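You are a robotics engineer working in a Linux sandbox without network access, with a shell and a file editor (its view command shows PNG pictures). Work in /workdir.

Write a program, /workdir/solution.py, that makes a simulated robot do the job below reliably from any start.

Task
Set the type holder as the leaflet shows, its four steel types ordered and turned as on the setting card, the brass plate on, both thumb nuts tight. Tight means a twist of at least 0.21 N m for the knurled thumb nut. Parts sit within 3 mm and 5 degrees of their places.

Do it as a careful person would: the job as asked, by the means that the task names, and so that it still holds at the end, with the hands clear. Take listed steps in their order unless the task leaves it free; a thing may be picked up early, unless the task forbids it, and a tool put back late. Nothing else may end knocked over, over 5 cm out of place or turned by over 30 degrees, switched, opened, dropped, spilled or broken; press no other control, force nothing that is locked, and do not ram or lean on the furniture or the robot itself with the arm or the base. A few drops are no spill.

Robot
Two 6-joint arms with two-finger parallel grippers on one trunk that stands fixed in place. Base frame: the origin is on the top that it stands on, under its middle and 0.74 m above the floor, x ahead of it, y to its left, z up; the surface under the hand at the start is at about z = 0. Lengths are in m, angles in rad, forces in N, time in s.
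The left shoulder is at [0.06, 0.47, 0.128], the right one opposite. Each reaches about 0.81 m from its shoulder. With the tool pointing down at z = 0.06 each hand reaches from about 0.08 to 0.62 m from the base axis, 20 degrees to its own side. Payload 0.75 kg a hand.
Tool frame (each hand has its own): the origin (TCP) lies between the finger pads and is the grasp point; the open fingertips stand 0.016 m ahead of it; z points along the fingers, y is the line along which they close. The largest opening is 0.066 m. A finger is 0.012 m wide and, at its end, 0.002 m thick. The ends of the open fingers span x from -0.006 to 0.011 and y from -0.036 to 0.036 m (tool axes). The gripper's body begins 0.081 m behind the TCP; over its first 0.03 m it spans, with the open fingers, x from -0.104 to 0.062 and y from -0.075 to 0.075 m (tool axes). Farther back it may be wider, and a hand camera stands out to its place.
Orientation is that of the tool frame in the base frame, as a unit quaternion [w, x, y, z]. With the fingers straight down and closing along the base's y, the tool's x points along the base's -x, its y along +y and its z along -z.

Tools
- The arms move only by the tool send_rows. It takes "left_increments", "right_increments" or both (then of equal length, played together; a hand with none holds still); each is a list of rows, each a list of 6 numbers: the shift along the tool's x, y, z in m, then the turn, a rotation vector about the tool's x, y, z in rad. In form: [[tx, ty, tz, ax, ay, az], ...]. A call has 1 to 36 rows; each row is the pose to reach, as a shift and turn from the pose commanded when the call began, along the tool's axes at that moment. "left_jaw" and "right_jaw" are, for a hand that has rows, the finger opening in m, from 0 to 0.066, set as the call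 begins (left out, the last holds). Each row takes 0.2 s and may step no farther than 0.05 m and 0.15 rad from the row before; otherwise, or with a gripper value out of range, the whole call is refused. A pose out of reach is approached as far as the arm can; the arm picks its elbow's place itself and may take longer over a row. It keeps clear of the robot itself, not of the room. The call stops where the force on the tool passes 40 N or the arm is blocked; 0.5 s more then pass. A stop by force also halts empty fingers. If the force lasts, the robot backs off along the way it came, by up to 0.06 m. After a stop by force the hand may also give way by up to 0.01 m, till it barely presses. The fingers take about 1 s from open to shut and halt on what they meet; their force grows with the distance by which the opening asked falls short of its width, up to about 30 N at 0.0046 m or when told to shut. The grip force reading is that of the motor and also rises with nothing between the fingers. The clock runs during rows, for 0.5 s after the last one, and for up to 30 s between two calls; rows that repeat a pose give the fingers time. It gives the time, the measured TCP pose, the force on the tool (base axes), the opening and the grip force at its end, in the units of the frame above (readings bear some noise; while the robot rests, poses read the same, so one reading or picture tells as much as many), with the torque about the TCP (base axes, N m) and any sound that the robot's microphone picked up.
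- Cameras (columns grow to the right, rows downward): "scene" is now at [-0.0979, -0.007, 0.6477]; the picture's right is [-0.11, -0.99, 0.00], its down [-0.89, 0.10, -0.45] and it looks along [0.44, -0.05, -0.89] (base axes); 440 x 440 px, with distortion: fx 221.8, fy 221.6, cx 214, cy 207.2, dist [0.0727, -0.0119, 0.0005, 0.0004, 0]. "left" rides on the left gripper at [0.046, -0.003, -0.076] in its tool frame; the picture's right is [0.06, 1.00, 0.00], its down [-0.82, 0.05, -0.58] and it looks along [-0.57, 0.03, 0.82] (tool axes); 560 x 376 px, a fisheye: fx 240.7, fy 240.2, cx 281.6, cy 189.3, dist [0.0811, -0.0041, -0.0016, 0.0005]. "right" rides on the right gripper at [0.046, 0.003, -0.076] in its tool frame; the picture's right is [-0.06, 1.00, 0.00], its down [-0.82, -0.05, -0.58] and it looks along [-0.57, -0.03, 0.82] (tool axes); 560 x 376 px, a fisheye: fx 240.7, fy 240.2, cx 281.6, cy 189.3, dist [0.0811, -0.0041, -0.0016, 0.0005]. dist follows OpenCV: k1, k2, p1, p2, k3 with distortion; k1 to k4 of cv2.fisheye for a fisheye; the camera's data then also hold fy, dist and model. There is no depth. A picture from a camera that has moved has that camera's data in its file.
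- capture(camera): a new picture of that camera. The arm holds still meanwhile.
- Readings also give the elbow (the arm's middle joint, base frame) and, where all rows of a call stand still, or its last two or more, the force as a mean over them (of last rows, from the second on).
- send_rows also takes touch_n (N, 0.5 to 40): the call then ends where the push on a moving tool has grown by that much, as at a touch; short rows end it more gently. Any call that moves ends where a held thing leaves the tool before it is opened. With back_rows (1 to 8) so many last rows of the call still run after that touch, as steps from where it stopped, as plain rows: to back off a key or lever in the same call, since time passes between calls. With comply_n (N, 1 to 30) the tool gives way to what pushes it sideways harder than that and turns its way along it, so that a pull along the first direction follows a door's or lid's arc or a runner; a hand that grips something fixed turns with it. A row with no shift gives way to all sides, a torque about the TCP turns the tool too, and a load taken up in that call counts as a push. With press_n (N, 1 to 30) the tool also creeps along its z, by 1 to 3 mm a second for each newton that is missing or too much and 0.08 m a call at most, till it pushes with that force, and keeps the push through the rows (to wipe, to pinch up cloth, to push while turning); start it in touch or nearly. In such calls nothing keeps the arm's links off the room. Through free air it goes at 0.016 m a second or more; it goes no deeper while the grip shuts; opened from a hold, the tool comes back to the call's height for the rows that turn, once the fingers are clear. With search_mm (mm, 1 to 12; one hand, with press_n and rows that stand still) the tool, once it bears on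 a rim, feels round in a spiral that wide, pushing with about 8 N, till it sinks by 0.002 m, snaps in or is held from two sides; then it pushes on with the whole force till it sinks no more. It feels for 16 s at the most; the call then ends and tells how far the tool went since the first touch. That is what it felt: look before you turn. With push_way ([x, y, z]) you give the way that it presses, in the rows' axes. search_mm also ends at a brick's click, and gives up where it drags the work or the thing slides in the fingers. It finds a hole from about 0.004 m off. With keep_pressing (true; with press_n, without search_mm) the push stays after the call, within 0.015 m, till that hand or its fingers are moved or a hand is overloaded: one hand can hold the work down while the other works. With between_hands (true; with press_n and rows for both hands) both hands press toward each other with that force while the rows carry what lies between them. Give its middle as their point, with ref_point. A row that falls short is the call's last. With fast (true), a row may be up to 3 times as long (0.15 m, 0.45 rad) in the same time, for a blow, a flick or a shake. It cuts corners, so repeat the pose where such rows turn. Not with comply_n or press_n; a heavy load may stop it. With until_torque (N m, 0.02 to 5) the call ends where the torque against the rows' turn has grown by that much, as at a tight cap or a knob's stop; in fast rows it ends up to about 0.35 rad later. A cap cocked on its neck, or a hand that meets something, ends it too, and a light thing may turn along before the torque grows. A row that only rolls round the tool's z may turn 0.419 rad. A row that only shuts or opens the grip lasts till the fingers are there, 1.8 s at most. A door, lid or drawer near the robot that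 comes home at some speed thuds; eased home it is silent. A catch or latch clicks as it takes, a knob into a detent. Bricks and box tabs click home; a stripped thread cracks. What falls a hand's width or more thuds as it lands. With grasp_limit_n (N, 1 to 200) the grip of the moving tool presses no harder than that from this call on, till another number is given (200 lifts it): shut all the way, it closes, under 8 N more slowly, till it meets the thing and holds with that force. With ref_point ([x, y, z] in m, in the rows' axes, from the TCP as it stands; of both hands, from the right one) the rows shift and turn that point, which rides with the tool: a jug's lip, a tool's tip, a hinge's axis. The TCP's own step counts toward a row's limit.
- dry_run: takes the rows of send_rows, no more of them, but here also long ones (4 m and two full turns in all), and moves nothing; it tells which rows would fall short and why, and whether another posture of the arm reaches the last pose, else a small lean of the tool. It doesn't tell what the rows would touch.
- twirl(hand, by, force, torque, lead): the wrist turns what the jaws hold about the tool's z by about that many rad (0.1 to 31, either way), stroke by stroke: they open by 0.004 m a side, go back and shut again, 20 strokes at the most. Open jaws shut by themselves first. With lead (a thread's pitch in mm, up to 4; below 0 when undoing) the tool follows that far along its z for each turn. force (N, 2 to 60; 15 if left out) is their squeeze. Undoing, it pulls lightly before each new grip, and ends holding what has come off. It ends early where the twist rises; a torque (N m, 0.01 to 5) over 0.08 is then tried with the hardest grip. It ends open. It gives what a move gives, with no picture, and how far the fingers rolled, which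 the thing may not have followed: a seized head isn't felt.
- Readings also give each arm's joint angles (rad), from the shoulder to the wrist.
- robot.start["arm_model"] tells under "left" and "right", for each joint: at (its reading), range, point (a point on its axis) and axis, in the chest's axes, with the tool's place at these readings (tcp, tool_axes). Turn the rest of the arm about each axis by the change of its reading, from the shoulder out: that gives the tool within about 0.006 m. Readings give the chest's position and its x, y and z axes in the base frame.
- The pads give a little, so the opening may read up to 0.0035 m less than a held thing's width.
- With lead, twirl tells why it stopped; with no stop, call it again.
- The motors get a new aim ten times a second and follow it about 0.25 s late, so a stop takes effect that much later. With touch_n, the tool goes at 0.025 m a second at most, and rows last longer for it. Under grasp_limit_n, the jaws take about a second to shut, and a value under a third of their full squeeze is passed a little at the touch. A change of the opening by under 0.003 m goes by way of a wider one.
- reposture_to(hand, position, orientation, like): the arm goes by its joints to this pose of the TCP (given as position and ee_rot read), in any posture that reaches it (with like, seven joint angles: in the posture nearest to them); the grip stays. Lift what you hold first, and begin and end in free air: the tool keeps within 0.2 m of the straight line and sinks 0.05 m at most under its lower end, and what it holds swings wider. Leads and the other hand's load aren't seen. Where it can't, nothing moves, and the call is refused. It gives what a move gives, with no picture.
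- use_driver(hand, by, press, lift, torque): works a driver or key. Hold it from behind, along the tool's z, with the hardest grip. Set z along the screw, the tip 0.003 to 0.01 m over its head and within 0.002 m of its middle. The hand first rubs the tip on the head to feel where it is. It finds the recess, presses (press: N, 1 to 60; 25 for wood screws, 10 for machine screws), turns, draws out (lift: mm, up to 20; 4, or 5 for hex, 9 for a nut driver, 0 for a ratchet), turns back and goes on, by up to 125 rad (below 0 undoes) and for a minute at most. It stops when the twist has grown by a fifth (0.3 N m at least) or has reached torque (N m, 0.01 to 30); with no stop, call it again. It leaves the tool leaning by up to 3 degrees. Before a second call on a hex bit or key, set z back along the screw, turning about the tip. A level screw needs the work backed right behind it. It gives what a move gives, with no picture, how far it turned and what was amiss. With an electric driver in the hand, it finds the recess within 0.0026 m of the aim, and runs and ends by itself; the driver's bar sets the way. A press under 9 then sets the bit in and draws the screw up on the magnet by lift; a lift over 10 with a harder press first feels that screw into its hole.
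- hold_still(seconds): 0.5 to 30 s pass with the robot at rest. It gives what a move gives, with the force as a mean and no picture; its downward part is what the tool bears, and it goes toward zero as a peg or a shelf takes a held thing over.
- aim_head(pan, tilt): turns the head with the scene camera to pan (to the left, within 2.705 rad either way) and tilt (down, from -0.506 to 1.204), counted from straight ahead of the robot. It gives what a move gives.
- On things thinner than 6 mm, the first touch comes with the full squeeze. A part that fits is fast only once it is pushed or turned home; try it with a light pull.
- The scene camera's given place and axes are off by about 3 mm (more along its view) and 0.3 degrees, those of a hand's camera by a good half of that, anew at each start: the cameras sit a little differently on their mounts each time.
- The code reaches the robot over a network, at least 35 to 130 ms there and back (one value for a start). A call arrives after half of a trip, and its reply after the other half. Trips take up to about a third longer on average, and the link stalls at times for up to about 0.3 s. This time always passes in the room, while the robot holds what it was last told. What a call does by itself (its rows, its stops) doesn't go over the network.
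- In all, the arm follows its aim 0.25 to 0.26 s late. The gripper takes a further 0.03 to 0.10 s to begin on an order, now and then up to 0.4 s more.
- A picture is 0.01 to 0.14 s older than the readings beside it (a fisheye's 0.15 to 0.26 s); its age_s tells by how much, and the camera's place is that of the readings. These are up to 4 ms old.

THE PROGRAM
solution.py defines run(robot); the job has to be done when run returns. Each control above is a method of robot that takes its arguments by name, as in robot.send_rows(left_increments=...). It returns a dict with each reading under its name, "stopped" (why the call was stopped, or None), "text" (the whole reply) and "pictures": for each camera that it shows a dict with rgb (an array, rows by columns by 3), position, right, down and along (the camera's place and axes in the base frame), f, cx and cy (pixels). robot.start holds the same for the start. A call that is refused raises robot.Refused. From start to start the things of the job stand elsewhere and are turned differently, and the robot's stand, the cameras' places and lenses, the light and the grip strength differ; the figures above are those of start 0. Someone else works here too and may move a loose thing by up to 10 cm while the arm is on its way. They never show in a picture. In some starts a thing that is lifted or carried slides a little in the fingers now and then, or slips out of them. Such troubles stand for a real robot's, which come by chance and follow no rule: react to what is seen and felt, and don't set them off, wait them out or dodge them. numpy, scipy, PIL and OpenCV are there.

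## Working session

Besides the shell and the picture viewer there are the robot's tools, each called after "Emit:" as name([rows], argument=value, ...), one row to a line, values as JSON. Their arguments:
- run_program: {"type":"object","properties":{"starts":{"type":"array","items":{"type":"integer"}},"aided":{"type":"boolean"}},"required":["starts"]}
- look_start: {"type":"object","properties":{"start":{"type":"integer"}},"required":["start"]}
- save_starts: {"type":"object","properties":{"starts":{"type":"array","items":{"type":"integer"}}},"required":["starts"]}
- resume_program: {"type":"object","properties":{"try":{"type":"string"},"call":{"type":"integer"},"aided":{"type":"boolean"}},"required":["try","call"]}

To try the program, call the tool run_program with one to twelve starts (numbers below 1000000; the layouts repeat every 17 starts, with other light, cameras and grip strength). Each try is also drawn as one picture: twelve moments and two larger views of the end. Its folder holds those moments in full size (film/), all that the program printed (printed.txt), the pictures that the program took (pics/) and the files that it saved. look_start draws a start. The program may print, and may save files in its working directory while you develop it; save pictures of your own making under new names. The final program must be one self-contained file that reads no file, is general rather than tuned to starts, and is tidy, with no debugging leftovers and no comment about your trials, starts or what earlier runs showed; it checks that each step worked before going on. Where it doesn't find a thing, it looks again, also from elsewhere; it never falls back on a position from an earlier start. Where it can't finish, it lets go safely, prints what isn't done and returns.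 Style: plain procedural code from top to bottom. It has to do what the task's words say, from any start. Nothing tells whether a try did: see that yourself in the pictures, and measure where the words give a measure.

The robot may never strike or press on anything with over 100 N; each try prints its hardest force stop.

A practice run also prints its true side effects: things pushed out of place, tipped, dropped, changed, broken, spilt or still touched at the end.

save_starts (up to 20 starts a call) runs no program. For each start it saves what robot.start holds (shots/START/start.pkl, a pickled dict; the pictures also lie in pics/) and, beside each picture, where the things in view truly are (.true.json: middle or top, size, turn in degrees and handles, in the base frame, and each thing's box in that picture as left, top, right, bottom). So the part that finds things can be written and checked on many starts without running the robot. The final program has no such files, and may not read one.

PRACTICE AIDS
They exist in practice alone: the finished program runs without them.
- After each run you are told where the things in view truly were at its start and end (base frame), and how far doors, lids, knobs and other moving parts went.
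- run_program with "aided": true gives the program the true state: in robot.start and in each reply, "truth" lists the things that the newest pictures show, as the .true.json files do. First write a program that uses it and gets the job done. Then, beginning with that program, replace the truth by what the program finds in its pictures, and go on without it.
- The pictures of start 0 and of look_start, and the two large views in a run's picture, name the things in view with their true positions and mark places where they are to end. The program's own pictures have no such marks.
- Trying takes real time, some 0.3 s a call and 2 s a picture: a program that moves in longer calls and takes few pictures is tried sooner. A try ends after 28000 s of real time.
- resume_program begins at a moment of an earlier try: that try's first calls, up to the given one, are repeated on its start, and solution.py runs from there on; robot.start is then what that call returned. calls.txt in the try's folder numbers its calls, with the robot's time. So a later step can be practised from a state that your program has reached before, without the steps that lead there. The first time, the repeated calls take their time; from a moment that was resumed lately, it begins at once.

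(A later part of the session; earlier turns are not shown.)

```bash
cd /workdir && cat src/00_head.py src/10_arms.py src/20_shapes.py src/25_parts.py
```

```text
"""Sets the type holder: four steel types, the brass plate and two thumb nuts."""
from functools import lru_cache
from itertools import chain, islice

import cv2
import numpy as np
from scipy.spatial.transform import Rotation

HANDS = ("left", "right")
DOWN = np.diag([-1.0, 1.0, -1.0])
UP = np.array([0.0, 0.0, 1.0])
state = {}


class Trouble(Exception):
    """A step did not work; the message says which."""


# ---------------------------------------------------------------- poses

def turn(vector):
    return cv2.Rodrigues(np.array(vector, float))[0]


def turn_of(matrix):
    return Rotation.from_matrix(matrix).as_rotvec()


def frame(position=(0, 0, 0), axes=None):
    pose = np.eye(4)
    pose[:3, 3] = position
    if axes is not None:
        pose[:3, :3] = axes
    return pose


def upright(x, y, z, yaw):
    return frame((x, y, z), turn((0, 0, yaw)))


def inverse(pose):
    return frame(-pose[:3, :3].T @ pose[:3, 3], pose[:3, :3].T)


def apply(pose, points):
    return np.asarray(points, float) @ pose[:3, :3].T + pose[:3, 3]


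def shifted(pose, shift):
    return frame(pose[:3, 3] + shift, pose[:3, :3])


def nudged(pose, step):
    """The pose after a shift and turn along its own axes."""
    return pose @ frame(step[:3], turn(step[3:]))


def step_between(start, end):
    relative = inverse(start) @ end
    return np.r_[relative[:3, 3], turn_of(relative[:3, :3])]


def yaw_of(pose):
    return np.arctan2(pose[1, 0] - pose[0, 1], pose[0, 0] + pose[1, 1])


def levelled(pose, z):
    return upright(pose[0, 3], pose[1, 3], z, yaw_of(pose))


def distance(one, other):
    return np.linalg.norm(one[:3, 3] - other[:3, 3])


def wrap(angle):
    return (angle + np.pi) % (2 * np.pi) - np.pi


def unit(vectors):
    vectors = np.asarray(vectors, float)
    return vectors / np.maximum(np.linalg.norm(vectors, axis=-1, keepdims=True), 1e-12)


# ---------------------------------------------------------------- arms

JOINTS = [0, 1, 3, 4, 5, 6]
DEAD_BAND = np.array([0.0047, 0.0115, 0.0075, 0.003, 0.0015, 0.0055])
SMALLEST_STEP = np.array([0.0012, 0.002, 0.003, 0.003, 0.003, 0.003])


def set_up_arm(hand):
    """Notes the arm's joints. Their true angles differ from the readings by offsets that the pictures will tell."""
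    start = state["robot"].start
    model, chest = start["arm_model"][hand], np.array(start["chest position"])
    axes = Rotation.from_matrix(np.array(model["tool_axes"]).T).as_matrix()
    state[hand] = dict(
        at=np.array(model["at"])[JOINTS], range=np.array(model["range"])[JOINTS],
        point=np.array(model["point"])[JOINTS] + chest, axis=unit(np.array(model["axis"])[JOINTS]),
        tool=frame(np.array(model["tcp"]) + chest, axes), lead=np.zeros(6),
        offset=np.zeros(6), doubt=np.diag([0.01, 0.02, 0.03, 0.04, 0.05, 0.05]) ** 2, held=None)


def forward(hand, angles):
    """Tool pose and Jacobian at these joint angles."""
    arm = state[hand]
    pose, axes, points = np.eye(4), [], []
    for axis, point, angle in zip(arm["axis"], arm["point"], angles - arm["at"]):
        axes.append(pose[:3, :3] @ axis)
        points.append(apply(pose, point))
        matrix = turn(axis * angle)
        pose = pose @ frame(point - matrix @ point, matrix)
    pose = pose @ arm["tool"]
    return pose, np.c_[np.cross(axes, pose[:3, 3] - points), axes].T


def solve(hand, goal, angles=None):
    """Joint angles that give the pose, or None where there are none."""
    arm = state[hand]
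    fresh = angles is None
    if fresh:
        wrist = goal[:3, 3] - 0.2 * goal[:3, 2] - arm["point"][0]
        waist = np.arctan2(wrist[1], wrist[0]) * np.sign(arm["axis"][0][2])
        angles = np.array([waist, 0.2, 1.4, 0.0, 1.5, 0.0])
        roll = turn_of(forward(hand, angles)[0][:3, :3].T @ goal[:3, :3])[2]
        angles[5] = roll * np.sign(arm["axis"][5] @ arm["tool"][:3, 2])
    for _ in range(25):
        pose, jacobian = forward(hand, angles)
        error = np.r_[goal[:3, 3] - pose[:3, 3], turn_of(goal[:3, :3] @ pose[:3, :3].T)]
        if np.abs(error).max() < 1e-5:
            return np.r_[angles[:5], wrap(angles[5])] if fresh else angles
        step = np.linalg.solve(jacobian.T @ jacobian + 1e-6 * np.eye(6), jacobian.T @ error)
        angles = angles + step * min(1.0, 0.5 / np.abs(step).max())
    return None


def joint_at(hand, angles, number):
    arm = state[hand]
    point = arm["point"][number]
    for i in reversed(range(number)):
        point = arm["point"][i] + turn(arm["axis"][i] * (angles[i] - arm["at"][i])) @ (point - arm["point"][i])
    return point


def reading(hand, name):
    return state["reply"][hand + "_" + name]


def read_pose(hand):
    w, x, y, z = reading(hand, "ee_rot")
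    return frame(reading(hand, "position"), Rotation.from_quat([x, y, z, w]).as_matrix())


def read_angles(hand, pose=None):
    """The joint readings, refined by the reading of the tool's pose."""
    angles = np.array(reading(hand, "joint angles"))[JOINTS]
    refined = solve(hand, read_pose(hand) if pose is None else pose, angles)
    return angles if refined is None or np.abs(refined - angles).max() > 0.05 else refined


def roll_in(hand, angles):
    """The wrist's angle in a posture, counted clockwise as seen from above."""
    arm = state[hand]
    return angles[5] * np.sign(arm["axis"][5] @ arm["tool"][:3, 2])


def tool_pose(hand):
    """Where the tool truly is."""
    return forward(hand, read_angles(hand) + state[hand]["offset"])[0]


def path_between(hand, start, end, fractions):
    """Poses on a straight line between two postures; the wrist rolls the way that stays within its range."""
    first, last = forward(hand, start)[0][:3, 3], forward(hand, end)[0][:3, 3]
    shoulder = state[hand]["point"][0]
    poses = []
    for s in fractions:
        pose = forward(hand, start + s * (end - start))[0]
        position = first + s * (last - first)
        a, b = position - shoulder, pose[:3, 3] - shoulder
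        swing = wrap(np.arctan2(a[1], a[0]) - np.arctan2(b[1], b[0]))
        poses.append(frame(position, turn((0, 0, swing)) @ pose[:3, :3]))
    return poses


def rows_to(command, poses):
    """The rows that lead from the commanded pose through these poses; their turns run on past half a circle."""
    rows = [np.zeros(6)]
    for pose in poses:
        row = step_between(command, pose)
        other = row[3:] - 2 * np.pi * unit(row[3:])
        if np.linalg.norm(other - rows[-1][3:]) < np.linalg.norm(row[3:] - rows[-1][3:]):
            row[3:] = other
        rows.append(row)
    return [row.tolist() for row in rows[1:]]


def send(hand, rows, jaw=None, **options):
    """Plays rows with one hand. Gives why they were stopped, or None."""
    options[hand + "_increments"] = np.array(rows, float).tolist()
    if jaw is not None:
        options[hand + "_jaw"] = float(jaw)
    try:
        state["reply"] = state["robot"].send_rows(**options)
    except state["robot"].Refused as refusal:
        raise Trouble("a move was refused (%s)" % refusal)
    return state["reply"]["stopped"]


def move(hand, goal, stride=0.04, rest=0, **options):
    """Moves the tool straight to a pose; each joint's command leads by its dead band. Gives why it stopped, or None."""
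    arm = state[hand]
    now, end = read_angles(hand), solve(hand, goal)
    if end is None:
        raise Trouble("a pose is out of the %s arm's reach" % hand)
    end = end - arm["offset"]
    lead = np.where(np.abs(end - now) > SMALLEST_STEP, np.sign(end - now) * DEAD_BAND, arm["lead"])
    fractions = np.linspace(0, 1, 13)
    poses = path_between(hand, now + lead, end + lead, fractions)
    steps = np.array([step_between(a, b) for a, b in zip(poses, poses[1:])])
    cost = np.maximum(np.linalg.norm(steps[:, :3], axis=1) / stride, np.linalg.norm(steps[:, 3:], axis=1) / 0.11) + 1e-9
    marks = np.linspace(0, cost.sum(), int(cost.sum()) + 2)
    poses = path_between(hand, now + lead, end + lead, np.interp(marks, np.r_[0, np.cumsum(cost)], fractions))
    poses = poses[int(cost.sum() < 0.5):] + poses[-1:] * rest
    command, stopped = forward(hand, now + arm["lead"])[0], None
    while poses and not stopped:
        part, poses = poses[:26], poses[26:]
        stopped = send(hand, rows_to(command, part), **options)
        command = part[-1]
    after = read_angles(hand)
    slack, at_rim = np.clip(end + lead - after, -2 * DEAD_BAND, 2 * DEAD_BAND), np.sign(after - now) * DEAD_BAND
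    share = np.interp(np.abs(after - now), [0.002, 0.004, 0.03], [0, 0.5, 1])
    arm["lead"] = slack + share * (at_rim - slack)
    return stopped


def settle(hand, goal, tolerance=0.0012, tries=3):
    """Brings the tool to a pose, correcting until the readings agree. Gives the distance that is left."""
    for attempt in range(tries + 1):
        error = step_between(goal, tool_pose(hand))
        left = max(np.linalg.norm(error[:3]), 0.05 * np.linalg.norm(error[3:]))
        blocked = np.dot(reading(hand, "wrist_force"), unit(tool_pose(hand)[:3, 3] - goal[:3, 3])) > 17
        if left < tolerance or attempt == tries or blocked:
            return left
        move(hand, goal, rest=1)


def set_jaw(hand, opening):
    """Opens or shuts the fingers, which may pull the arm off its command. Gives their opening."""
    before = read_angles(hand)
    send(hand, np.zeros((2, 6)), opening)
    state[hand]["lead"] = state[hand]["lead"] + before - read_angles(hand)
    return reading(hand, "grip_width")


# ---------------------------------------------------------------- shapes
# A shape is a table of edge points and a list of solid boxes (x0, x1, y0, y1, z0, z1). A row of the table holds
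# the place, the edge's direction, two normals that must both face the eye, whether the edge's left side is the
# brighter (1), the darker (-1) or either (0), the colour channel and a weight.

GREY, BRASS, RED = 0, 1, 2


def edge(start, end, faces, side=0, channel=GREY, weight=1.0, spacing=0.003):
    start, way = np.array(start, float), np.subtract(end, start)
    count = max(1, int(round(np.linalg.norm(way) / spacing))) * (weight > 0)
    places = start + ((np.arange(count) + 0.5) / max(count, 1))[:, None] * way
    return np.c_[places, np.tile(np.r_[unit(way), faces[0], faces[1], side, channel, weight], (count, 1))]


def mark(corners, **options):
    """The rim of a flat patch, its corners given anticlockwise as seen from its front."""
    corners = np.array(corners, float)
    normal = unit(np.cross(corners[1] - corners[0], corners[2] - corners[1]))
    return np.vstack([edge(a, b, (normal, normal), **options) for a, b in zip(corners, np.roll(corners, -1, 0))])


def oblong(x0, x1, y0, y1, z):
    return np.array([(x0, y0, z), (x1, y0, z), (x1, y1, z), (x0, y1, z)], float)


def square(x, y, z, half):
    return oblong(x - half, x + half, y - half, y + half, z)


def circle(x, y, z, radius, count):
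    angles = 2 * np.pi * np.arange(count) / count
    radius = radius / np.cos(np.pi / count)
    return np.c_[x + radius * np.cos(angles), y + radius * np.sin(angles), np.full(count, z)]


def prism(foot, top, inner=0.5, **options):
    """The edges of an upright prism: as its outline, and where two of its faces are seen to meet."""
    head = np.c_[foot[:, :2], np.full(len(foot), top)]
    normals = unit(np.cross(np.roll(foot, -1, 0) - foot, UP))
    rows = []
    for i in range(len(foot)):
        j = (i + 1) % len(foot)
        for a, b, left, right, weight in ((head[i], head[j], UP, normals[i], inner), (foot[j], foot[i], -UP, normals[i], inner),
                                          (foot[j], head[j], normals[i], normals[j], inner * (len(foot) == 4))):
            rows += [edge(a, b, (left, -right), **options), edge(b, a, (right, -left), **options),
                     edge(a, b, (left, right), **dict(options, side=0, channel=GREY, weight=weight))]
    return np.vstack(rows)


def block(box, **options):
    return prism(oblong(*box[:5]), box[5], **options)


def corners_of(boxes):
    return np.array([(x, y, z) for box in boxes for x in box[0:2] for y in box[2:4] for z in box[4:6]])


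def shape(edges, boxes):
    return dict(edges=np.vstack(edges), boxes=np.array(boxes, float).reshape(-1, 6))


def moved(form, pose):
    """The same shape, given in other axes."""
    edges = form["edges"].copy()
    edges[:, :12] = (edges[:, :12].reshape(-1, 3) @ pose[:3, :3].T).reshape(-1, 12)
    edges[:, :3] += pose[:3, 3]
    corners = apply(pose, corners_of(form["boxes"])).reshape(-1, 8, 3)
    return shape([edges], np.stack([corners.min(1), corners.max(1)], 2))


def joined(*forms):
    return shape([form["edges"] for form in forms], np.vstack([form["boxes"] for form in forms]))


# ---------------------------------------------------------------- the parts
# Each part's origin is under its middle. Turned by zero it stands as in the finished job.

SIGNS = ("K", "4", "3", "7")  # in the leaflet's order, which runs from right to left on the setting card
PITCH = 0.026
POCKETS = dict(zip(SIGNS, (np.arange(4) - 1.5) * PITCH))
STUDS = (-0.086, 0.086)
BLOCK_TOP, POCKET_FLOOR, PAD_TOP, THREAD_START, STUD_TOP = 0.04, 0.024, 0.05, 0.062, 0.0695
SHANK, HEAD, SIGN_TOP = (-0.009, 0.009, -0.009, 0.009, 0, 0.026), (-0.0063, 0.0063, -0.0063, 0.0063, 0.026, 0.04), 0.0425
PLATE_BOX, TRAY_TOP = (-0.016, 0.016, -0.1, 0.1, 0, 0.006), 0.0145
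REST = [(-0.023, 0.023, -0.068, 0.068, 0, 0.005), (-0.023, 0.023, -0.068, -0.054, 0, 0.014), (-0.023, 0.023, 0.054, 0.068, 0, 0.014)]
NUT_SEAT = PAD_TOP + PLATE_BOX[5]
NUT_RADIUS, NUT_HEIGHT, COLLAR_RADIUS, COLLAR_HEIGHT = 0.014, 0.015, 0.0089, 0.0034
STROKES = {  # the raised signs, as lines from (x, y) to (x, y) in mm
    "K": [(-5.5, -3.4, 5.5, -3.4), (5.1, 3.9, -1.0, -3.4), (0.8, -0.9, -5.3, 3.8)],
    "4": [(-5.6, 1.8, 5.8, 1.8), (5.3, 1.8, -1.5, -4.2), (-1.5, 4.5, -1.5, -4.5)],
    "3": [(-5.4, 3.3, 5.4, 3.3), (4.5, 4.2, 4.5, -4.1), (0.0, 3.3, 0.0, -2.3), (-4.4, 4.2, -4.4, -4.1)],
    "7": [(4.5, 4.4, 4.5, -4.1), (4.8, 3.6, -5.4, -1.3)]}
FINGER = np.array([(0.0184, 0.0252, -0.0358), (0.0085, 0.0, 0.0168), (-0.0017, 0.0, 0.0167), (-0.0275, 0.0072, -0.054)])
KNUCKLE = np.array([(-0.034, 0.008, -0.07), (0.0, 0.03, -0.08), (0.0211, 0.0239, -0.0714), (0.0259, 0.024, -0.0612),
                    (0.0296, 0.0237, -0.0562), (0.031, 0.0187, -0.0531), (0.030, 0.012, -0.051), (0.019, 0.021, -0.0275)])


def holder_shape():
    base, body = (-0.0419, 0.0419, -0.125, 0.125, 0, 0.01), (-0.0223, 0.0223, -0.1002, 0.1002, 0.01, BLOCK_TOP)
    pads = [(-0.016, 0.016, y - 0.014, y + 0.014, BLOCK_TOP, PAD_TOP) for y in STUDS]
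    studs = [(-0.002, 0.002, y - 0.002, y + 0.002, PAD_TOP, STUD_TOP) for y in STUDS]
    edges = [block(base, side=-1, inner=0, spacing=0.005), block(body, weight=0.5, spacing=0.005)]
    edges += [block(pad, weight=0.4, inner=0.4, spacing=0.005) for pad in pads]
    edges += [mark(square(0, y, BLOCK_TOP, 0.0097), weight=0.6) for y in POCKETS.values()]
    edges += [prism(circle(0, y, PAD_TOP, 0.0026, 10), STUD_TOP, weight=0.4, inner=0.2, spacing=0.004) for y in STUDS]
    for x in (-0.0332, 0.0332):
        for y in (-0.1166, 0.1166):
            edges += [mark(circle(x, y, 0.0119, 0.0045, 8), side=1), mark(circle(x, y, 0.0119, 0.0017, 6), side=-1)]
    edges.append(mark(oblong(-0.0385, -0.0245, 0.0602, 0.096, 0.01), side=1, channel=RED, spacing=0.004))
    return shape(edges, [base, body] + pads + studs)


def stroke_corners(stroke):
    start, end = np.reshape(stroke, (2, 2)) / 1000
    aside = unit(end - start)[::-1] * (-0.001, 0.001)
    return np.c_[[start - aside, end - aside, end + aside, start + aside], np.full(4, SIGN_TOP)]


def type_shape(sign=None):
    edges = [block(SHANK, spacing=0.002), block(HEAD, side=-1, spacing=0.002)]
    strokes = [stroke_corners(stroke) for stroke in STROKES.get(sign, [])]
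    for corners in strokes:
        rim = mark(corners, side=1, weight=0.5, spacing=0.0015)
        covered = [any(cv2.pointPolygonTest(np.float32(1000 * other[:, :2]), tuple(1000 * point[:2]), True) > -0.6
                       for other in strokes if other is not corners) for point in rim]
        edges.append(rim[~np.array(covered)])
    return shape(edges, [SHANK, HEAD, (-0.0055, 0.0055, -0.0045, 0.0045, HEAD[5], SIGN_TOP)])


def plate_shape():
    edges = [block(PLATE_BOX, side=1, channel=BRASS, spacing=0.004)]
    edges += [mark(square(0, y, PLATE_BOX[5], 0.0073), side=-1, weight=0.6) for y in POCKETS.values()]
    edges += [mark(circle(0, y, PLATE_BOX[5], 0.0035, 10), weight=0.6) for y in STUDS]
    return shape(edges, [PLATE_BOX])


def nut_shape(hole, **options):
    edges = [prism(circle(0, 0, COLLAR_HEIGHT, 0.01375, 24), 0.0145, inner=0, weight=0.5),
             prism(circle(0, 0, 0, COLLAR_RADIUS, 16), COLLAR_HEIGHT, inner=0, weight=0.5),
             mark(circle(0, 0, NUT_HEIGHT, 0.0133, 36)), mark(circle(0, 0, NUT_HEIGHT, hole, 16), **options),
             mark(circle(0, 0, COLLAR_HEIGHT, 0.0136, 36)[::-1]), mark(circle(0, 0, 0, COLLAR_RADIUS, 24)[::-1]),
             mark(circle(0, 0, 0, hole, 16)[::-1], **options)]
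    body = [(-x, x, -y, y, COLLAR_HEIGHT, NUT_HEIGHT) for x, y in ((0.0122, 0.0047), (0.0093, 0.0093), (0.0047, 0.0122))]
    return shape(edges, body + [(-0.006, 0.006, -0.006, 0.006, 0, COLLAR_HEIGHT)])


def tray_shape():
    body = (-0.047, 0.047, -0.052, 0.052, 0, TRAY_TOP)
    edges = [block(body, side=1, inner=0, spacing=0.006)]
    edges += [mark(square(x, y, body[5], 0.011), side=-1, spacing=0.006) for x in (-0.0273, 0.0273) for y in (-0.0293, 0.0293)]
    return shape(edges, [body, (-0.012, 0.012, -0.075, 0.075, 0, 0.007)])


def sheet_shape(half, depth, height):
    """A sheet that leans back, its origin in the middle of its foot."""
    return shape([mark([(0, half, 0), (0, -half, 0), (depth, -half, height), (depth, half, height)], side=1, spacing=0.02)], [])


def finger_shape(opening):
    edges = []
    for side in (1, -1):
        corners = (FINGER + (0, opening / 2, 0)) * (1, side, 1)
        corners[0] += 0.35 * (corners[1] - corners[0])
        corners[3] += 0.2 * (corners[2] - corners[3])
        corners = corners[::side]
        edges += [edge(a, b, (-UP, -UP), side=-1, spacing=0.002)[1:-1] for a, b in zip(corners, corners[1:])]
    return shape(edges, [])


# A type may have fallen; a nut may be tipped on its rim, or overturned. A quarter turn stands the fallen type and
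# the tipped nut up, and tips the overturned nut. LYING holds the axes after that turn, given in those before it.
LYING = {name: frame(origin, turn((0, np.pi / 2, 0)))
         for name, origin in dict(fallen=(-0.02, 0, SHANK[1]), tipped=(-0.006, 0, 0.0135), overturned=(-0.0135, 0, 0.009)).items()}
TYPES, NUTS = SIGNS + ("fallen",), ("nut", "tipped", "overturned")
SHEETS = dict(leaflet=(0.212, 0.15, 0.265), card=(0.151, 0.098, 0.179))
SHAPES = dict(holder=holder_shape(), tray=tray_shape(), rest=shape([block(box) for box in REST], REST),
              plate=plate_shape(), nut=nut_shape(0.00415, weight=1.5), type=type_shape())
SHAPES.update({sign: type_shape(sign) for sign in SIGNS})
SHAPES.update({name: sheet_shape(*size) for name, size in SHEETS.items()})
SHAPES.update(fallen=moved(SHAPES["type"], LYING["fallen"]), tipped=moved(SHAPES["nut"], LYING["tipped"]),
              overturned=moved(SHAPES["nut"], LYING["overturned"] @ LYING["tipped"]),
              collar=shape([mark(circle(0, 0, NUT_HEIGHT, COLLAR_RADIUS, 32))], []))
FROM_AFAR = dict(SHAPES, nut=nut_shape(0.0033, side=-1, weight=2.5))  # the nut's dark bore shows better than its chamfer
SHAPES["fallen"] = dict(SHAPES["fallen"], size_doubt=0.06)  # with the light, its outline shows on either side of its chamfers
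```

```bash
cd /workdir && cat src/30_vision.py src/40_looking.py
```

```text
# ---------------------------------------------------------------- pictures

def camera_of(picture):
    axes = np.c_[picture["right"], picture["down"], picture["along"]]
    return frame(picture["position"], Rotation.from_matrix(axes).as_matrix())


def project(view, points, pose=np.eye(4)):
    """The pixels at which points are seen; they are given in the axes of the pose."""
    x, y, z = np.moveaxis(apply(inverse(view["camera"]) @ pose, points), -1, 0)
    k = view["dist"]
    if view["model"] == "fisheye":
        radius = np.hypot(x, y) + 1e-12
        angle = np.minimum(np.arctan2(radius, z), 1.6)
        a = angle * angle
        scale = angle * (1 + a * (k[0] + a * (k[1] + a * (k[2] + a * k[3])))) / radius
        u, v = x * scale, y * scale
    else:
        x, y = x / np.maximum(z, 0.01), y / np.maximum(z, 0.01)
        a = np.minimum(x * x + y * y, 2.5)
        scale = 1 + a * (k[0] + a * (k[1] + a * k[4]))
        u = x * scale + 2 * k[2] * x * y + k[3] * (a + 2 * x * x)
        v = y * scale + k[2] * (a + 2 * y * y) + 2 * k[3] * x * y
    return np.stack([view["f"] * u + view["cx"], view["fy"] * v + view["cy"]], -1)


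def view_of(picture, camera):
    """A picture made ready for edge work: the slopes of its brightness, yellowness and redness."""
    rgb = picture["rgb"].astype(np.float32)
    grey = rgb.mean(2)
    mask = np.zeros(grey.shape, np.uint8)
    cv2.circle(mask, (int(picture["cx"]), int(picture["cy"])), int(picture["f"] * (1.13 if picture["model"] == "fisheye" else 2)), 1, -1)
    mask[:2] = mask[-2:] = mask[:, :2] = mask[:, -2:] = 0
    lit = rgb[::4, ::4][grey[::4, ::4] > 0.7 * grey.mean()]
    red, green, blue = cv2.split(rgb * (np.median(lit) / np.median(lit, axis=0)).astype(np.float32))
    layers = cv2.GaussianBlur(np.dstack([grey, (red + 2 * green) / 3 - blue, red - (green + blue) / 2]), (0, 0), 0.6)
    level = cv2.GaussianBlur(grey, (0, 0), 2.5) + 0.25 * float(np.median(lit))
    slope = [cv2.Scharr(layers, cv2.CV_32F, 1 - k, k) / 32 for k in (0, 1)]
    return dict(picture, camera=camera, mask=mask, grey=grey, slope=slope, level=level, maps={})


def blanked(view, solids, margin=2):
    """The view without what lies in or behind these solids, each given by its corners."""
    mask = view["mask"].copy()
    for corners in solids:
        between = corners[:, None, None] + np.linspace(0, 1, 5)[:, None] * (corners[None, :, None] - corners[:, None, None])
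        hull = cv2.convexHull(np.round(project(view, between.reshape(-1, 3))).astype(np.int32))
        cv2.fillPoly(mask, [hull], 0)
        cv2.polylines(mask, [hull], True, 0, 2 * margin)
    return dict(view, mask=mask)


def sample(image, pixels):
    flat = np.asarray(pixels, np.float32).reshape(len(pixels), -1, 2)
    values = cv2.remap(image, flat, None, cv2.INTER_LINEAR, borderMode=cv2.BORDER_REPLICATE)
    return values.reshape(pixels.shape[:-1] + image.shape[2:])


def nearest(view, pixels):
    height, width = view["mask"].shape
    return np.clip(pixels[..., 1] + 0.5, 0, height - 1).astype(int), np.clip(pixels[..., 0] + 0.5, 0, width - 1).astype(int)


def outline(view, form, pose):
    """The shape's edge points that face the camera and that it doesn't hide itself, with their pixels and normals."""
    eye = apply(inverse(pose), view["camera"][:3, 3])
    edges = form["edges"]
    sight = eye - edges[:, :3]
    facing = ((sight * edges[:, 6:9]).sum(1) > 0) & ((sight * edges[:, 9:12]).sum(1) > 0)
    edges, sight = edges[facing], sight[facing, None] + 1e-9
    a = (form["boxes"][:, 0::2] + 2e-4 - edges[:, None, :3]) / sight
    b = (form["boxes"][:, 1::2] - 2e-4 - edges[:, None, :3]) / sight
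    enter, leave = np.minimum(a, b).max(2), np.maximum(a, b).min(2)
    edges = edges[~((leave > np.maximum(enter, 0.002)) & (enter < 1)).any(1)]
    pixels = project(view, edges[:, :3], pose)
    along = unit(project(view, edges[:, :3] + 1e-4 * edges[:, 3:6], pose) - pixels)
    return edges, pixels, along[:, ::-1] * (1, -1)


def strength(contrast):
    contrast = np.maximum(contrast, 0)
    return contrast ** 2 / (contrast ** 2 + 0.025 ** 2)


def match(view, edges, pixels, normals, reach):
    """For each edge point the offset along its normal to the likeliest edge in the picture, and that edge's strength."""
    offsets = np.arange(-reach - 0.5, reach + 0.51, 0.5)
    spots = pixels[:, None] + offsets[:, None] * normals[:, None]
    tangents = normals[:, None, ::-1] * (1, -1)
    rows, channel = np.arange(len(edges)), edges[:, 13].astype(int)
    slope = sum(sample(view["slope"][k], spots + t * tangents)[rows, :, channel] * normals[:, k:k + 1]
                for k in (0, 1) for t in (-1, 0, 1)) / 3
    slope = np.where(edges[:, 12:13] == 0, np.abs(slope), slope * edges[:, 12:13])
    power = strength(slope / sample(view["level"], spots)) * view["mask"][nearest(view, spots)]
    peak = (slope[:, 1:-1] >= slope[:, :-2]) & (slope[:, 1:-1] > slope[:, 2:])
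    merit = peak * power[:, 1:-1] * np.maximum(slope[:, 1:-1], 0) ** 0.3 * np.exp(-(offsets[1:-1] / (0.7 * reach)) ** 2)
    best = merit.argmax(1) + 1
    a, b, c = slope[rows, best - 1], slope[rows, best], slope[rows, best + 1]
    fine = np.clip(0.25 * (a - c) / np.minimum(a - 2 * b + c, -1e-6), -0.25, 0.25)
    return offsets[best] + fine, power[rows, best] * (merit.max(1) > 0)


def fit(view, form, pose, expected, doubt, reaches=(4, 3, 2, 2)):
    """Moves the shape until its edges lie on the picture's, held to the expected pose by the covariance `doubt`.
    Gives the pose, the share of its edges that was found, and how firmly they fix the pose.
    A shape whose seeming size is in doubt tells little about its distance."""
    ray = np.r_[apply(inverse(expected), view["camera"][:3, 3]), 0, 0, 0] * form.get("size_doubt", 0)
    prior = np.linalg.inv(doubt + np.outer(ray, ray))
    score, firmness = 0.0, np.zeros((6, 6))
    for reach in reaches:
        edges, pixels, normals = outline(view, form, pose)
        seen = view["mask"][nearest(view, pixels)] > 0
        if seen.sum() < 10:
            return pose, 0.0, np.zeros((6, 6))
        unseen = edges[~seen, 14].sum()
        edges, pixels, normals = edges[seen], pixels[seen], normals[seen]
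        offsets, power = match(view, edges, pixels, normals, reach)
        places = edges[:, :3]
        push = np.array([((project(view, places + 1e-5 * axis, pose) - pixels) * normals).sum(1) for axis in np.eye(3)]).T / 1e-5
        slope = np.c_[push, np.cross(places, push)]
        pull, step = prior @ step_between(expected, pose), np.zeros(6)
        for scale in (0.6, 0.4, 0.3, 0.25):
            weight = edges[:, 14] * power / (1 + ((slope @ step - offsets) / (scale * reach)) ** 2) ** 2
            firmness = (slope.T * weight) @ slope
            step = np.linalg.solve(firmness + prior, (slope.T * weight) @ offsets - pull)
        pose = nudged(pose, step)
        score = (edges[:, 14] * power * np.exp(-(slope @ step - offsets) ** 2)).sum() / (edges[:, 14].sum() + 0.1 * unseen)
    pose = nudged(pose, -ray * (ray @ prior @ step_between(expected, pose)))
    return pose, score, firmness - np.outer(firmness @ ray, firmness @ ray) / (1 + ray @ firmness @ ray)


def share_shown(view, form, pose):
    """The share of a shape's outline that the picture bears out, in the direction in which it does so least."""
    edges, pixels, normals = outline(view, form, pose)
    offsets, power = match(view, edges, pixels, normals, 2)
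    crowd = np.exp(-np.sum((pixels[:, None] - pixels) ** 2, 2) / 2.5 ** 2) * (normals @ normals.T) ** 2
    weighted, seen = normals.T / crowd.sum(1), view["mask"][nearest(view, pixels)]
    found, whole = weighted * seen * power * np.exp(-offsets ** 2) @ normals, weighted * (1 + seen) / 2 @ normals
    return np.linalg.eigvals(np.linalg.solve(whole + 1e-6 * np.eye(2), found)).real.min()


def edge_maps(view, blur):
    """Blurred edge directions as complex numbers: signed for each channel, and last of all unsigned."""
    if blur not in view["maps"]:
        slope = np.moveaxis(view["slope"][0] + 1j * view["slope"][1], 2, 0) / view["level"]
        size = np.abs(slope) + 1e-6
        signed = slope / size * strength(size / 1.5)
        maps = np.concatenate([signed, signed[:1] * slope[:1] / size[:1]]).astype(np.complex64)
        view["maps"][blur] = np.array([cv2.GaussianBlur(m.real, (0, 0), blur) + 1j * cv2.GaussianBlur(m.imag, (0, 0), blur) for m in maps])
    return view["maps"][blur]


def sweep(view, form, poses, reach, spacing, count=1):
    """Slides the shape over a level grid around each pose. Gives the poses at which its edges agree best with the picture."""
    line = np.arange(-reach, reach + 1e-9, spacing)
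    shifts = np.array([(x, y, 0.0) for x in line for y in line])
    maps = edge_maps(view, 0.8 if spacing * view["f"] / distance(poses[len(poses) // 2], view["camera"]) < 3 else 1.8)
    results = []
    for pose in poses:
        edges, _, normals = outline(view, form, pose)
        thin = 1 + len(edges) // 130
        edges, normals = edges[::thin], normals[::thin, 0] - 1j * normals[::thin, 1]
        v, u = nearest(view, project(view, apply(pose, edges[:, :3]) + shifts[:, None]))
        layer = np.where(edges[:, 12] == 0, 3, edges[:, 13]).astype(int)
        seen = view["mask"][v, u] * edges[:, 14]
        agreement = (maps[layer, v, u] * np.where(edges[:, 12] == 0, normals, edges[:, 12]) * normals).real
        scores = (agreement * seen).sum(1) / (seen.sum(1) + 0.2 * edges[:, 14].sum() + 1e-9)
        results.append((scores.max(), shifted(pose, shifts[scores.argmax()])))
    results.sort(key=lambda result: -result[0])
    return [pose for _, pose in results[:count]]


# ---------------------------------------------------------------- looking

FIXED = np.array([0.0003, 0.0003, 0.0003, 0.001, 0.001, 0.001])
LOOSE = np.array([0.02, 0.02, 0.0003, 0.002, 0.002, 0.3])
ASKEW = np.array([0.02, 0.02, 0.008, 0.1, 0.03, 0.3])


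def set_up_camera(hand):
    picture = state["robot"].start["pictures"][hand]
    given = inverse(read_pose(hand)) @ camera_of(picture)
    state[hand].update(given_mount=given, mount=given, mount_score=0.6, last=read_angles(hand))
    measure_mount(hand, picture)


def measure_mount(hand, picture):
    """Measures where the camera sits on the hand from the fingers in its picture, where they show better than before."""
    arm = state[hand]
    view, form = view_of(picture, arm["given_mount"]), finger_shape(reading(hand, "grip_width"))
    starts = [frame((x, y, z)) for x in (-0.003, 0, 0.003) for y in (-0.0015, 0.0015) for z in (-0.003, 0, 0.003)]
    fits = [fit(view, form, start, np.eye(4), np.diag([0.003] * 3 + [0.0001] * 3) ** 2, (6, 4, 3, 2)) for start in starts]
    fingers, score, _ = max(fits, key=lambda result: result[1])
    note("mount", hand, fingers[:3, 3] * 1e3, score)
    if score > arm["mount_score"]:
        arm.update(mount=inverse(fingers) @ arm["given_mount"], mount_score=score)


def hand_view(hand, picture):
    arm = state[hand]
    view = view_of(picture, arm["mount"])
    for side in (1, -1):
        corners = (np.vstack([FINGER[1:], KNUCKLE]) + (0, reading(hand, "grip_width") / 2, 0)) * (1, side, 1)
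        border = np.vstack([np.linspace(a, b, 12) for a, b in zip(corners, np.roll(corners, -1, 0))])
        border = np.round(project(view, border)).astype(np.int32)
        cv2.fillPoly(view["mask"], [border], 0)
        cv2.polylines(view["mask"], [border], True, 0, 6)
    angles = read_angles(hand, camera_of(picture) @ inverse(arm["given_mount"]))
    arm["doubt"] = arm["doubt"] + np.diag([0.002 + 0.008 * min(1.0, np.abs(angles - arm["last"]).max())] * 6) ** 2
    arm["last"] = angles
    return dict(view, hand=hand, angles=angles, camera=forward(hand, angles + arm["offset"])[0] @ arm["mount"])


def snap(hand):
    return hand_view(hand, state["robot"].capture(camera=hand)["pictures"][hand])


def slip_of(view, pose):
    """How a thing seems to shift and turn, along its own axes, with each joint's offset."""
    tool, jacobian = forward(view["hand"], view["angles"] + state[view["hand"]]["offset"])
    shift = jacobian[:3] + np.cross(jacobian[3:].T, pose[:3, 3] - tool[:3, 3]).T
    return -np.r_[pose[:3, :3].T @ shift, pose[:3, :3].T @ jacobian[3:]]


def sighting(view, form, starts, spread, expected=None, reaches=(4, 3, 2, 2)):
    """The best fit of a shape in a picture, from several first guesses."""
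    found = []
    for start in starts:
        prior = start if expected is None else expected
        slip, doubt = None, np.diag(spread + 3 * FIXED) ** 2
        if "hand" in view:
            slip = slip_of(view, prior)
            doubt = slip @ state[view["hand"]]["doubt"] @ slip.T + np.diag(spread) ** 2
        pose, score, firmness = fit(view, form, start, prior, doubt, reaches)
        found.append(dict(pose=pose, score=score, firmness=firmness, expected=prior, doubt=doubt, slip=slip))
    return max(found, key=lambda seen: seen["score"])


def learn(view, seen):
    """Corrects the arm's joint offsets, and the view with them, by a sighting. Gives the thing's pose."""
    arm = state[view["hand"]]
    gain = arm["doubt"] @ seen["slip"].T @ np.linalg.inv(seen["doubt"])
    left = np.linalg.inv(np.linalg.inv(seen["doubt"]) + seen["firmness"])
    arm["offset"] = arm["offset"] + gain @ step_between(seen["expected"], seen["pose"])
    arm["doubt"] = arm["doubt"] - gain @ (seen["doubt"] - left) @ gain.T
    before = view["camera"]
    view["camera"] = forward(view["hand"], view["angles"] + arm["offset"])[0] @ arm["mount"]
    return view["camera"] @ inverse(before) @ seen["pose"]


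def along_holes(poses):
    """These poses, each also with those at which a row of holes looks nearly the same."""
    return [pose @ frame((0, y, 0)) for pose in poses for y in (0, -PITCH, PITCH)]


def search_table(view, name, xs, ys, z, yaws):
    """Looks for a large thing all over a stretch of the table. Gives its pose, or None."""
    tiles = [upright(x, y, z, yaw) for x in np.arange(xs[0] + 0.07, xs[1] + 0.07, 0.14)
             for y in np.arange(ys[0] + 0.07, ys[1] + 0.07, 0.14) for yaw in yaws]
    starts = sweep(view, SHAPES[name], tiles, 0.07, 0.01, 6)
    fits = [fit(view, SHAPES[name], pose, pose, np.diag(LOOSE + FIXED * 3) ** 2, (5, 4, 3, 2, 2))
            for pose in (along_holes(starts) if name == "plate" else starts)]
    pose, score, _ = max(fits, key=lambda result: result[1])
    return upright(*pose[:2, 3], z, yaw_of(pose)) if score > 0.35 else None


def busy_spots(view, solids):
    """Places around the holder where the picture shows something small that is none of the known solids, likeliest first."""
    xs, ys = state["holder"][0, 3] + np.arange(-0.3, 0.29, 0.002), state["holder"][1, 3] + np.arange(-0.53, 0.53, 0.002)
    pixels = project(view, np.dstack(np.meshgrid(xs, ys, [0.018], indexing="ij")))
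    clear = blanked(view, solids, 1)["mask"][nearest(view, pixels)]
    table = cv2.GaussianBlur(np.log(sample(view["grey"], pixels) + 40), (0, 0), 0.8)
    slope = (cv2.Scharr(table, cv2.CV_32F, 1, 0) + 1j * cv2.Scharr(table, cv2.CV_32F, 0, 1)) / 32 * clear
    size = np.abs(slope) + 1e-9
    power = np.maximum(np.sqrt(size) - 0.06, 0)
    doubled = power * (slope / size) ** 2
    total, along, across = [cv2.GaussianBlur(np.float32(layer), (0, 0), 4.5) for layer in (power, doubled.real, doubled.imag)]
    detail = total - 1.1 * np.hypot(along, across)
    peaks = np.argwhere((detail == cv2.dilate(detail, np.ones((11, 11)))) & (detail > 0.008))
    return [np.array([xs[i], ys[j], 0]) for i, j in sorted(peaks, key=lambda peak: -detail[tuple(peak)])]


def small_thing_at(view, spot, reach, kinds):
    """The sighting of whichever kind of thing fits best near a spot."""
    found = []
    for kind in kinds:
        yaws = dict(type=np.arange(5) * np.pi / 10, nut=[0]).get(kind, np.arange(16) * np.pi / 8)
        starts = sweep(view, FROM_AFAR[kind], [upright(*spot, yaw) for yaw in yaws], reach, 0.002, 2)
        found.append(dict(sighting(view, FROM_AFAR[kind], starts, LOOSE), kind=kind))
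    return max(found, key=lambda seen: seen["score"])


def shows_collar(view, pose):
    """Whether a nut that is seen from close by has its collar on top."""
    starts = [pose @ frame((x, y, 0)) for x, y in ((0, 0), (0.002, 0), (-0.002, 0), (0, 0.002), (0, -0.002))]
    score = max(fit(view, SHAPES["collar"], start, pose, np.diag([0.0015, 0.0015] + [0.001] * 4) ** 2, (3, 2))[1] for start in starts)
    note("collar", score)
    return score > 0.41


def drawn_sign(sign, grain):
    drawn = np.zeros((34, 34), np.float32)
    for stroke in STROKES[sign]:
        cv2.fillPoly(drawn, [np.round((stroke_corners(stroke)[:, 1::-1] / grain + 16.5) * 16).astype(np.int32)], 1.0, shift=4)
    return cv2.GaussianBlur(drawn, (0, 0), 1.3)[3:-3, 3:-3]


def read_sign(view, spot, reach, signs=SIGNS, grain=0.0004):
    """Looks for the sign of a type that stands near a spot. Gives the likeness, the sign and the type's pose."""
    half = int(reach / grain)
    line = (np.arange(2 * half + 28) - half - 13.5) * grain
    grid = np.dstack(np.meshgrid(line, line, [SIGN_TOP], indexing="ij"))
    drawings = {sign: drawn_sign(sign, grain) for sign in signs}
    readings = []
    for yaw in np.arange(9) * np.pi / 18:
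        pixels = project(view, grid, upright(*spot, yaw))
        patch, clear = sample(view["grey"], pixels), view["mask"][nearest(view, pixels[13:-14, 13:-14])]
        for sign in signs:
            for quarter in range(4):
                likeness = cv2.matchTemplate(patch, np.rot90(drawings[sign], quarter).copy(), cv2.TM_CCOEFF_NORMED) * clear
                i, j = np.unravel_index(likeness.argmax(), likeness.shape)
                pose = upright(*spot, yaw) @ upright((i - half) * grain, (j - half) * grain, 0, quarter * np.pi / 2)
                readings.append((likeness[i, j], sign, pose))
    return max(readings, key=lambda result: result[0])
```

```bash
cd /workdir && cat src/50_room.py; 
```

```text
# ---------------------------------------------------------------- room to move

TRAVEL_HEIGHT = 0.14
OPEN = 0.05
GRIPPER_BODY = [(-0.026, 0.029, -0.075, 0.075, -0.098, -0.072), (0.045, 0.062, -0.011, 0.011, -0.094, -0.071),  # rail, camera
                (-0.113, -0.06, -0.032, 0.032, -0.134, -0.096), (-0.032, 0.032, -0.032, 0.032, -0.23, -0.12)]  # bracket, wrist


def robot_solids():
    """The head's post and the arms' feet, as poses with boxes."""
    solids = [(frame((0, 0, 0.06), turn((0, -0.3, 0))), [(-0.022, 0.022, -0.022, 0.022, 0, 0.45)])]
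    for yaw in np.arange(4) * np.pi / 4:
        solids.append((upright(0, 0, 0, yaw), [(-0.043, 0.043, -0.018, 0.018, 0, 0.04), (-0.03, 0.03, -0.012, 0.012, 0, 0.08)]))
        solids += [(upright(*state[hand]["point"][0][:2], 0, yaw), [(-0.104, 0.104, -0.043, 0.043, 0, 0.012),
                                                                    (-0.066, 0.066, -0.027, 0.027, 0, 0.08)]) for hand in HANDS]
    mount = [(-0.22, 0, -0.09, 0.09, 0, 0.02), (-0.22, 0, -0.07, 0.07, 0, 0.08)]
    return solids + [(frame(state[hand]["point"][0] * (1, 1, 0)), mount) for hand in HANDS]


def sheet_solid(name, pose):
    half, depth, height = SHEETS[name]
    return pose @ frame(axes=turn((0, np.arctan2(depth, height), 0))), [(0, 0.06, -half, half, 0, np.hypot(depth, height))]


def shape_of(thing):
    return SHAPES[thing["name"]]


def solids(*but):
    """All that is known to stand on the table."""
    return state["fixed"] + [(thing["pose"], shape_of(thing)["boxes"]) for thing in state["things"] + state["done"]
                             if not any(thing is other for other in but)]


def assembly():
    """The holder with what is set on it so far."""
    parts = [moved(shape_of(thing), inverse(state["holder"]) @ thing["pose"]) for thing in state["done"]]
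    for part, thing in zip(parts, state["done"]):
        part["edges"] = part["edges"][:0 if thing["name"] != "plate" else None]
    return joined(SHAPES["holder"], *parts)


def hulls(these):
    return [apply(pose, corners_of([box])) for pose, boxes in these for box in boxes]


@lru_cache(maxsize=16)
def gripper_points(opening):
    """Points on the fingers and on the gripper's body, in the tool's axes."""
    points = []
    for rise in np.r_[np.arange(0, 0.04, 0.004), 0.046, 0.055, 0.07]:
        front, back, thick = -0.003 - 0.37 * rise, 0.009 + 0.19 * rise, 0.002 + 0.44 * min(rise, 0.055)
        for x, y in ((front, 0), (front, 0.5 * thick), ((front + back) / 2, 0), ((front + back) / 2, 0.8 * thick), (back, 0), (back, thick)):
            points += [(x, side * (opening / 2 + y), 0.0168 - rise) for side in (1, -1)]
    for box in GRIPPER_BODY:
        lines = [np.linspace(low, high, 2 + int((high - low) / 0.03)) for low, high in zip(box[0::2], box[1::2])]
        points += [(x, y, z) for x in lines[0] for y in lines[1] for z in lines[2] if x in box[:2] or y in box[2:4] or z == box[5]]
    return np.array(points)


def clearance(points, these):
    """How far the nearest of the points keeps from the solids."""
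    least = 1.0
    for pose, boxes in these:
        boxes = np.array(boxes)
        local = apply(inverse(pose), points)[:, None]
        outside = np.maximum(boxes[:, 0::2] - local, local - boxes[:, 1::2])
        least = min(least, (np.linalg.norm(np.maximum(outside, 0), axis=2) + np.minimum(outside.max(2), 0)).min())
    return least


def at_ease(hand, angles, spare):
    """Whether the wrist stays bent its usual way and off the waist's axis, and the elbow stays over the table."""
    elbow, wrist = joint_at(hand, angles, 2), joint_at(hand, angles, 4) - state[hand]["point"][0]
    return angles[4] > 0.2 + spare and abs(elbow[1]) < 0.63 - spare / 10 and np.hypot(*wrist[:2]) > 0.065 + spare / 10


def posture(hand, pose, spare=0.1):
    """Joint angles for a pose that lies within the arm's reach, with so much to spare; else None."""
    arm = state[hand]
    if np.linalg.norm(pose[:3, 3] - 0.205 * pose[:3, 2] - arm["point"][1]) > 0.62:
        return None
    angles = solve(hand, pose)
    if angles is None or angles[2] < 0.35 + spare or not at_ease(hand, angles, spare):
        return None
    inside = np.abs(angles - arm["offset"] - arm["range"].mean(1)) < np.ptp(arm["range"], axis=1) / 2 - 0.02 - spare / 2
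    return angles if inside.all() else None


def within_reach(hand, pose):
    """The pose, leaned outward or inward as far as the arm needs to get there; None where that doesn't help."""
    axis = unit(np.cross(pose[:3, 3] - state[hand]["point"][0], UP))
    for lean in sorted(np.arange(-8, 9) * 0.08, key=abs):
        leaned = frame(pose[:3, 3], turn(axis * lean) @ pose[:3, :3])
        if posture(hand, leaned, 0.05) is not None:
            return leaned
    return None


def raised(hand, pose, height=TRAVEL_HEIGHT):
    return within_reach(hand, shifted(pose, UP * max(0, height - pose[2, 3])))


def tool_over(x, y, z, yaw):
    return frame((x, y, z), turn((0, 0, yaw)) @ DOWN)


def bearing(hand, point):
    """The tool's yaw at which the wrist is not rolled."""
    away = np.asarray(point)[:2] - state[hand]["point"][0][:2]
    return np.arctan2(away[1], away[0])


def rolled(hand, point, roll):
    """The tool's pose at a point, pointing down, with the wrist at that angle."""
    return tool_over(*point, bearing(hand, point) - roll)


def course(hand, route):
    """Poses along a route from where the tool is, closely spaced."""
    stations = [read_angles(hand) + state[hand]["offset"]] + [solve(hand, pose) for pose in route]
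    poses = []
    for start, end in zip(stations, stations[1:]):
        poses += path_between(hand, start, end, np.linspace(0, 1, 2 + int(np.abs(end - start).max() / 0.25))[1:])
    return poses


def objection(hand, poses):
    """What speaks against the arm going through these poses; empty where nothing does."""
    poses = [poses[i] for i in np.unique(np.linspace(0, len(poses) - 1, 36).round().astype(int))]
    angles, read = read_angles(hand) + state[hand]["offset"], []
    for pose in poses:
        angles = solve(hand, pose, angles)
        if angles is None or not at_ease(hand, angles, -0.06):
            return "out of reach"
        read.append(forward(hand, angles - state[hand]["offset"])[0])
    try:
        text = state["robot"].dry_run(**{hand + "_increments": rows_to(read_pose(hand), read)})["text"]
    except state["robot"].Refused as refusal:
        return str(refusal)
    note("dry run:", len(poses), text[28:150]) if "fall short" in text else 0
    return text if "fall short" in text else ""


def routes(hand, goal):
    """Ways to a pose through the free space over the table, the plainest first."""
    here = tool_pose(hand)
    for height in (TRAVEL_HEIGHT, TRAVEL_HEIGHT + 0.06):
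        first = [] if here[2, 3] > height - 0.015 else [raised(hand, here, height)]
        last = [raised(hand, goal, height), goal] if goal[2, 3] < height - 0.001 else [goal]
        if any(pose is None for pose in first + last):
            continue
        yield first + last
        for x, y in ((0.21, 0.2), (0.17, 0.25), (0.24, 0.08), (0.27, 0.3), (0.06, 0.24)):
            place = (x, np.sign(state[hand]["point"][0][1]) * y, height)
            yield first + [rolled(hand, place, roll_in(hand, angles)) for angles in (read_angles(hand), solve(hand, last[0]))] + last


def free_route(hand, goal, jaw=None):
    """A way to a pose on which the tool, and what it holds, touch nothing; None where there is none."""
    if goal is None or posture(hand, goal, 0) is None:
        return None
    held = state[hand]["held"]
    points = gripper_points(max(jaw or 0, round(reading(hand, "grip_width"), 3)))
    if held:
        points = np.vstack([points, apply(held["in_hand"], shape_of(held)["edges"][::9, :3])])
    around = solids()
    least = np.clip(clearance(apply(shifted(tool_pose(hand), UP * max(0, TRAVEL_HEIGHT - tool_pose(hand)[2, 3])), points), around) - 0.002, 0, 0.008)
    for route in routes(hand, goal):
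        poses = course(hand, route)
        if all(clearance(apply(pose, points), around) > least for pose in poses if pose[2, 3] > TRAVEL_HEIGHT - 0.02):
            against = objection(hand, poses)
            if not against:
                return route
            if "no clear posture" in against:
                break
    return None


def follow(hand, route, jaw=None):
    for pose in route:
        last = pose is route[-1]
        stopped = move(hand, pose, rest=2 * last, jaw=jaw if last or pose is not route[0] else None)
        if stopped:
            raise Trouble("the %s arm was stopped on its way (%s)" % (hand, stopped))


def travel(hand, goal, jaw=None):
    route = free_route(hand, goal, jaw)
    if not route:
        raise Trouble("the %s arm has no free way" % hand)
    follow(hand, route, jaw)


def park(hand):
    x, y = state[hand]["point"][0][:2] + (0.16, 0)
    if np.linalg.norm(tool_pose(hand)[:3, 3] - (x, y, 0.3)) > 0.04:
        travel(hand, tool_over(x, y, 0.3, 0))


def use(hand):
    """Gets the other arm out of this one's way."""
    park(HANDS[hand == "left"])


def can_get_to(hand, pose, spare=0.006):
    """Whether the robot lets the tool come down to a pose, with a little to spare."""
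    use(hand)
    return free_route(hand, shifted(pose, -spare * UP)) is not None
```

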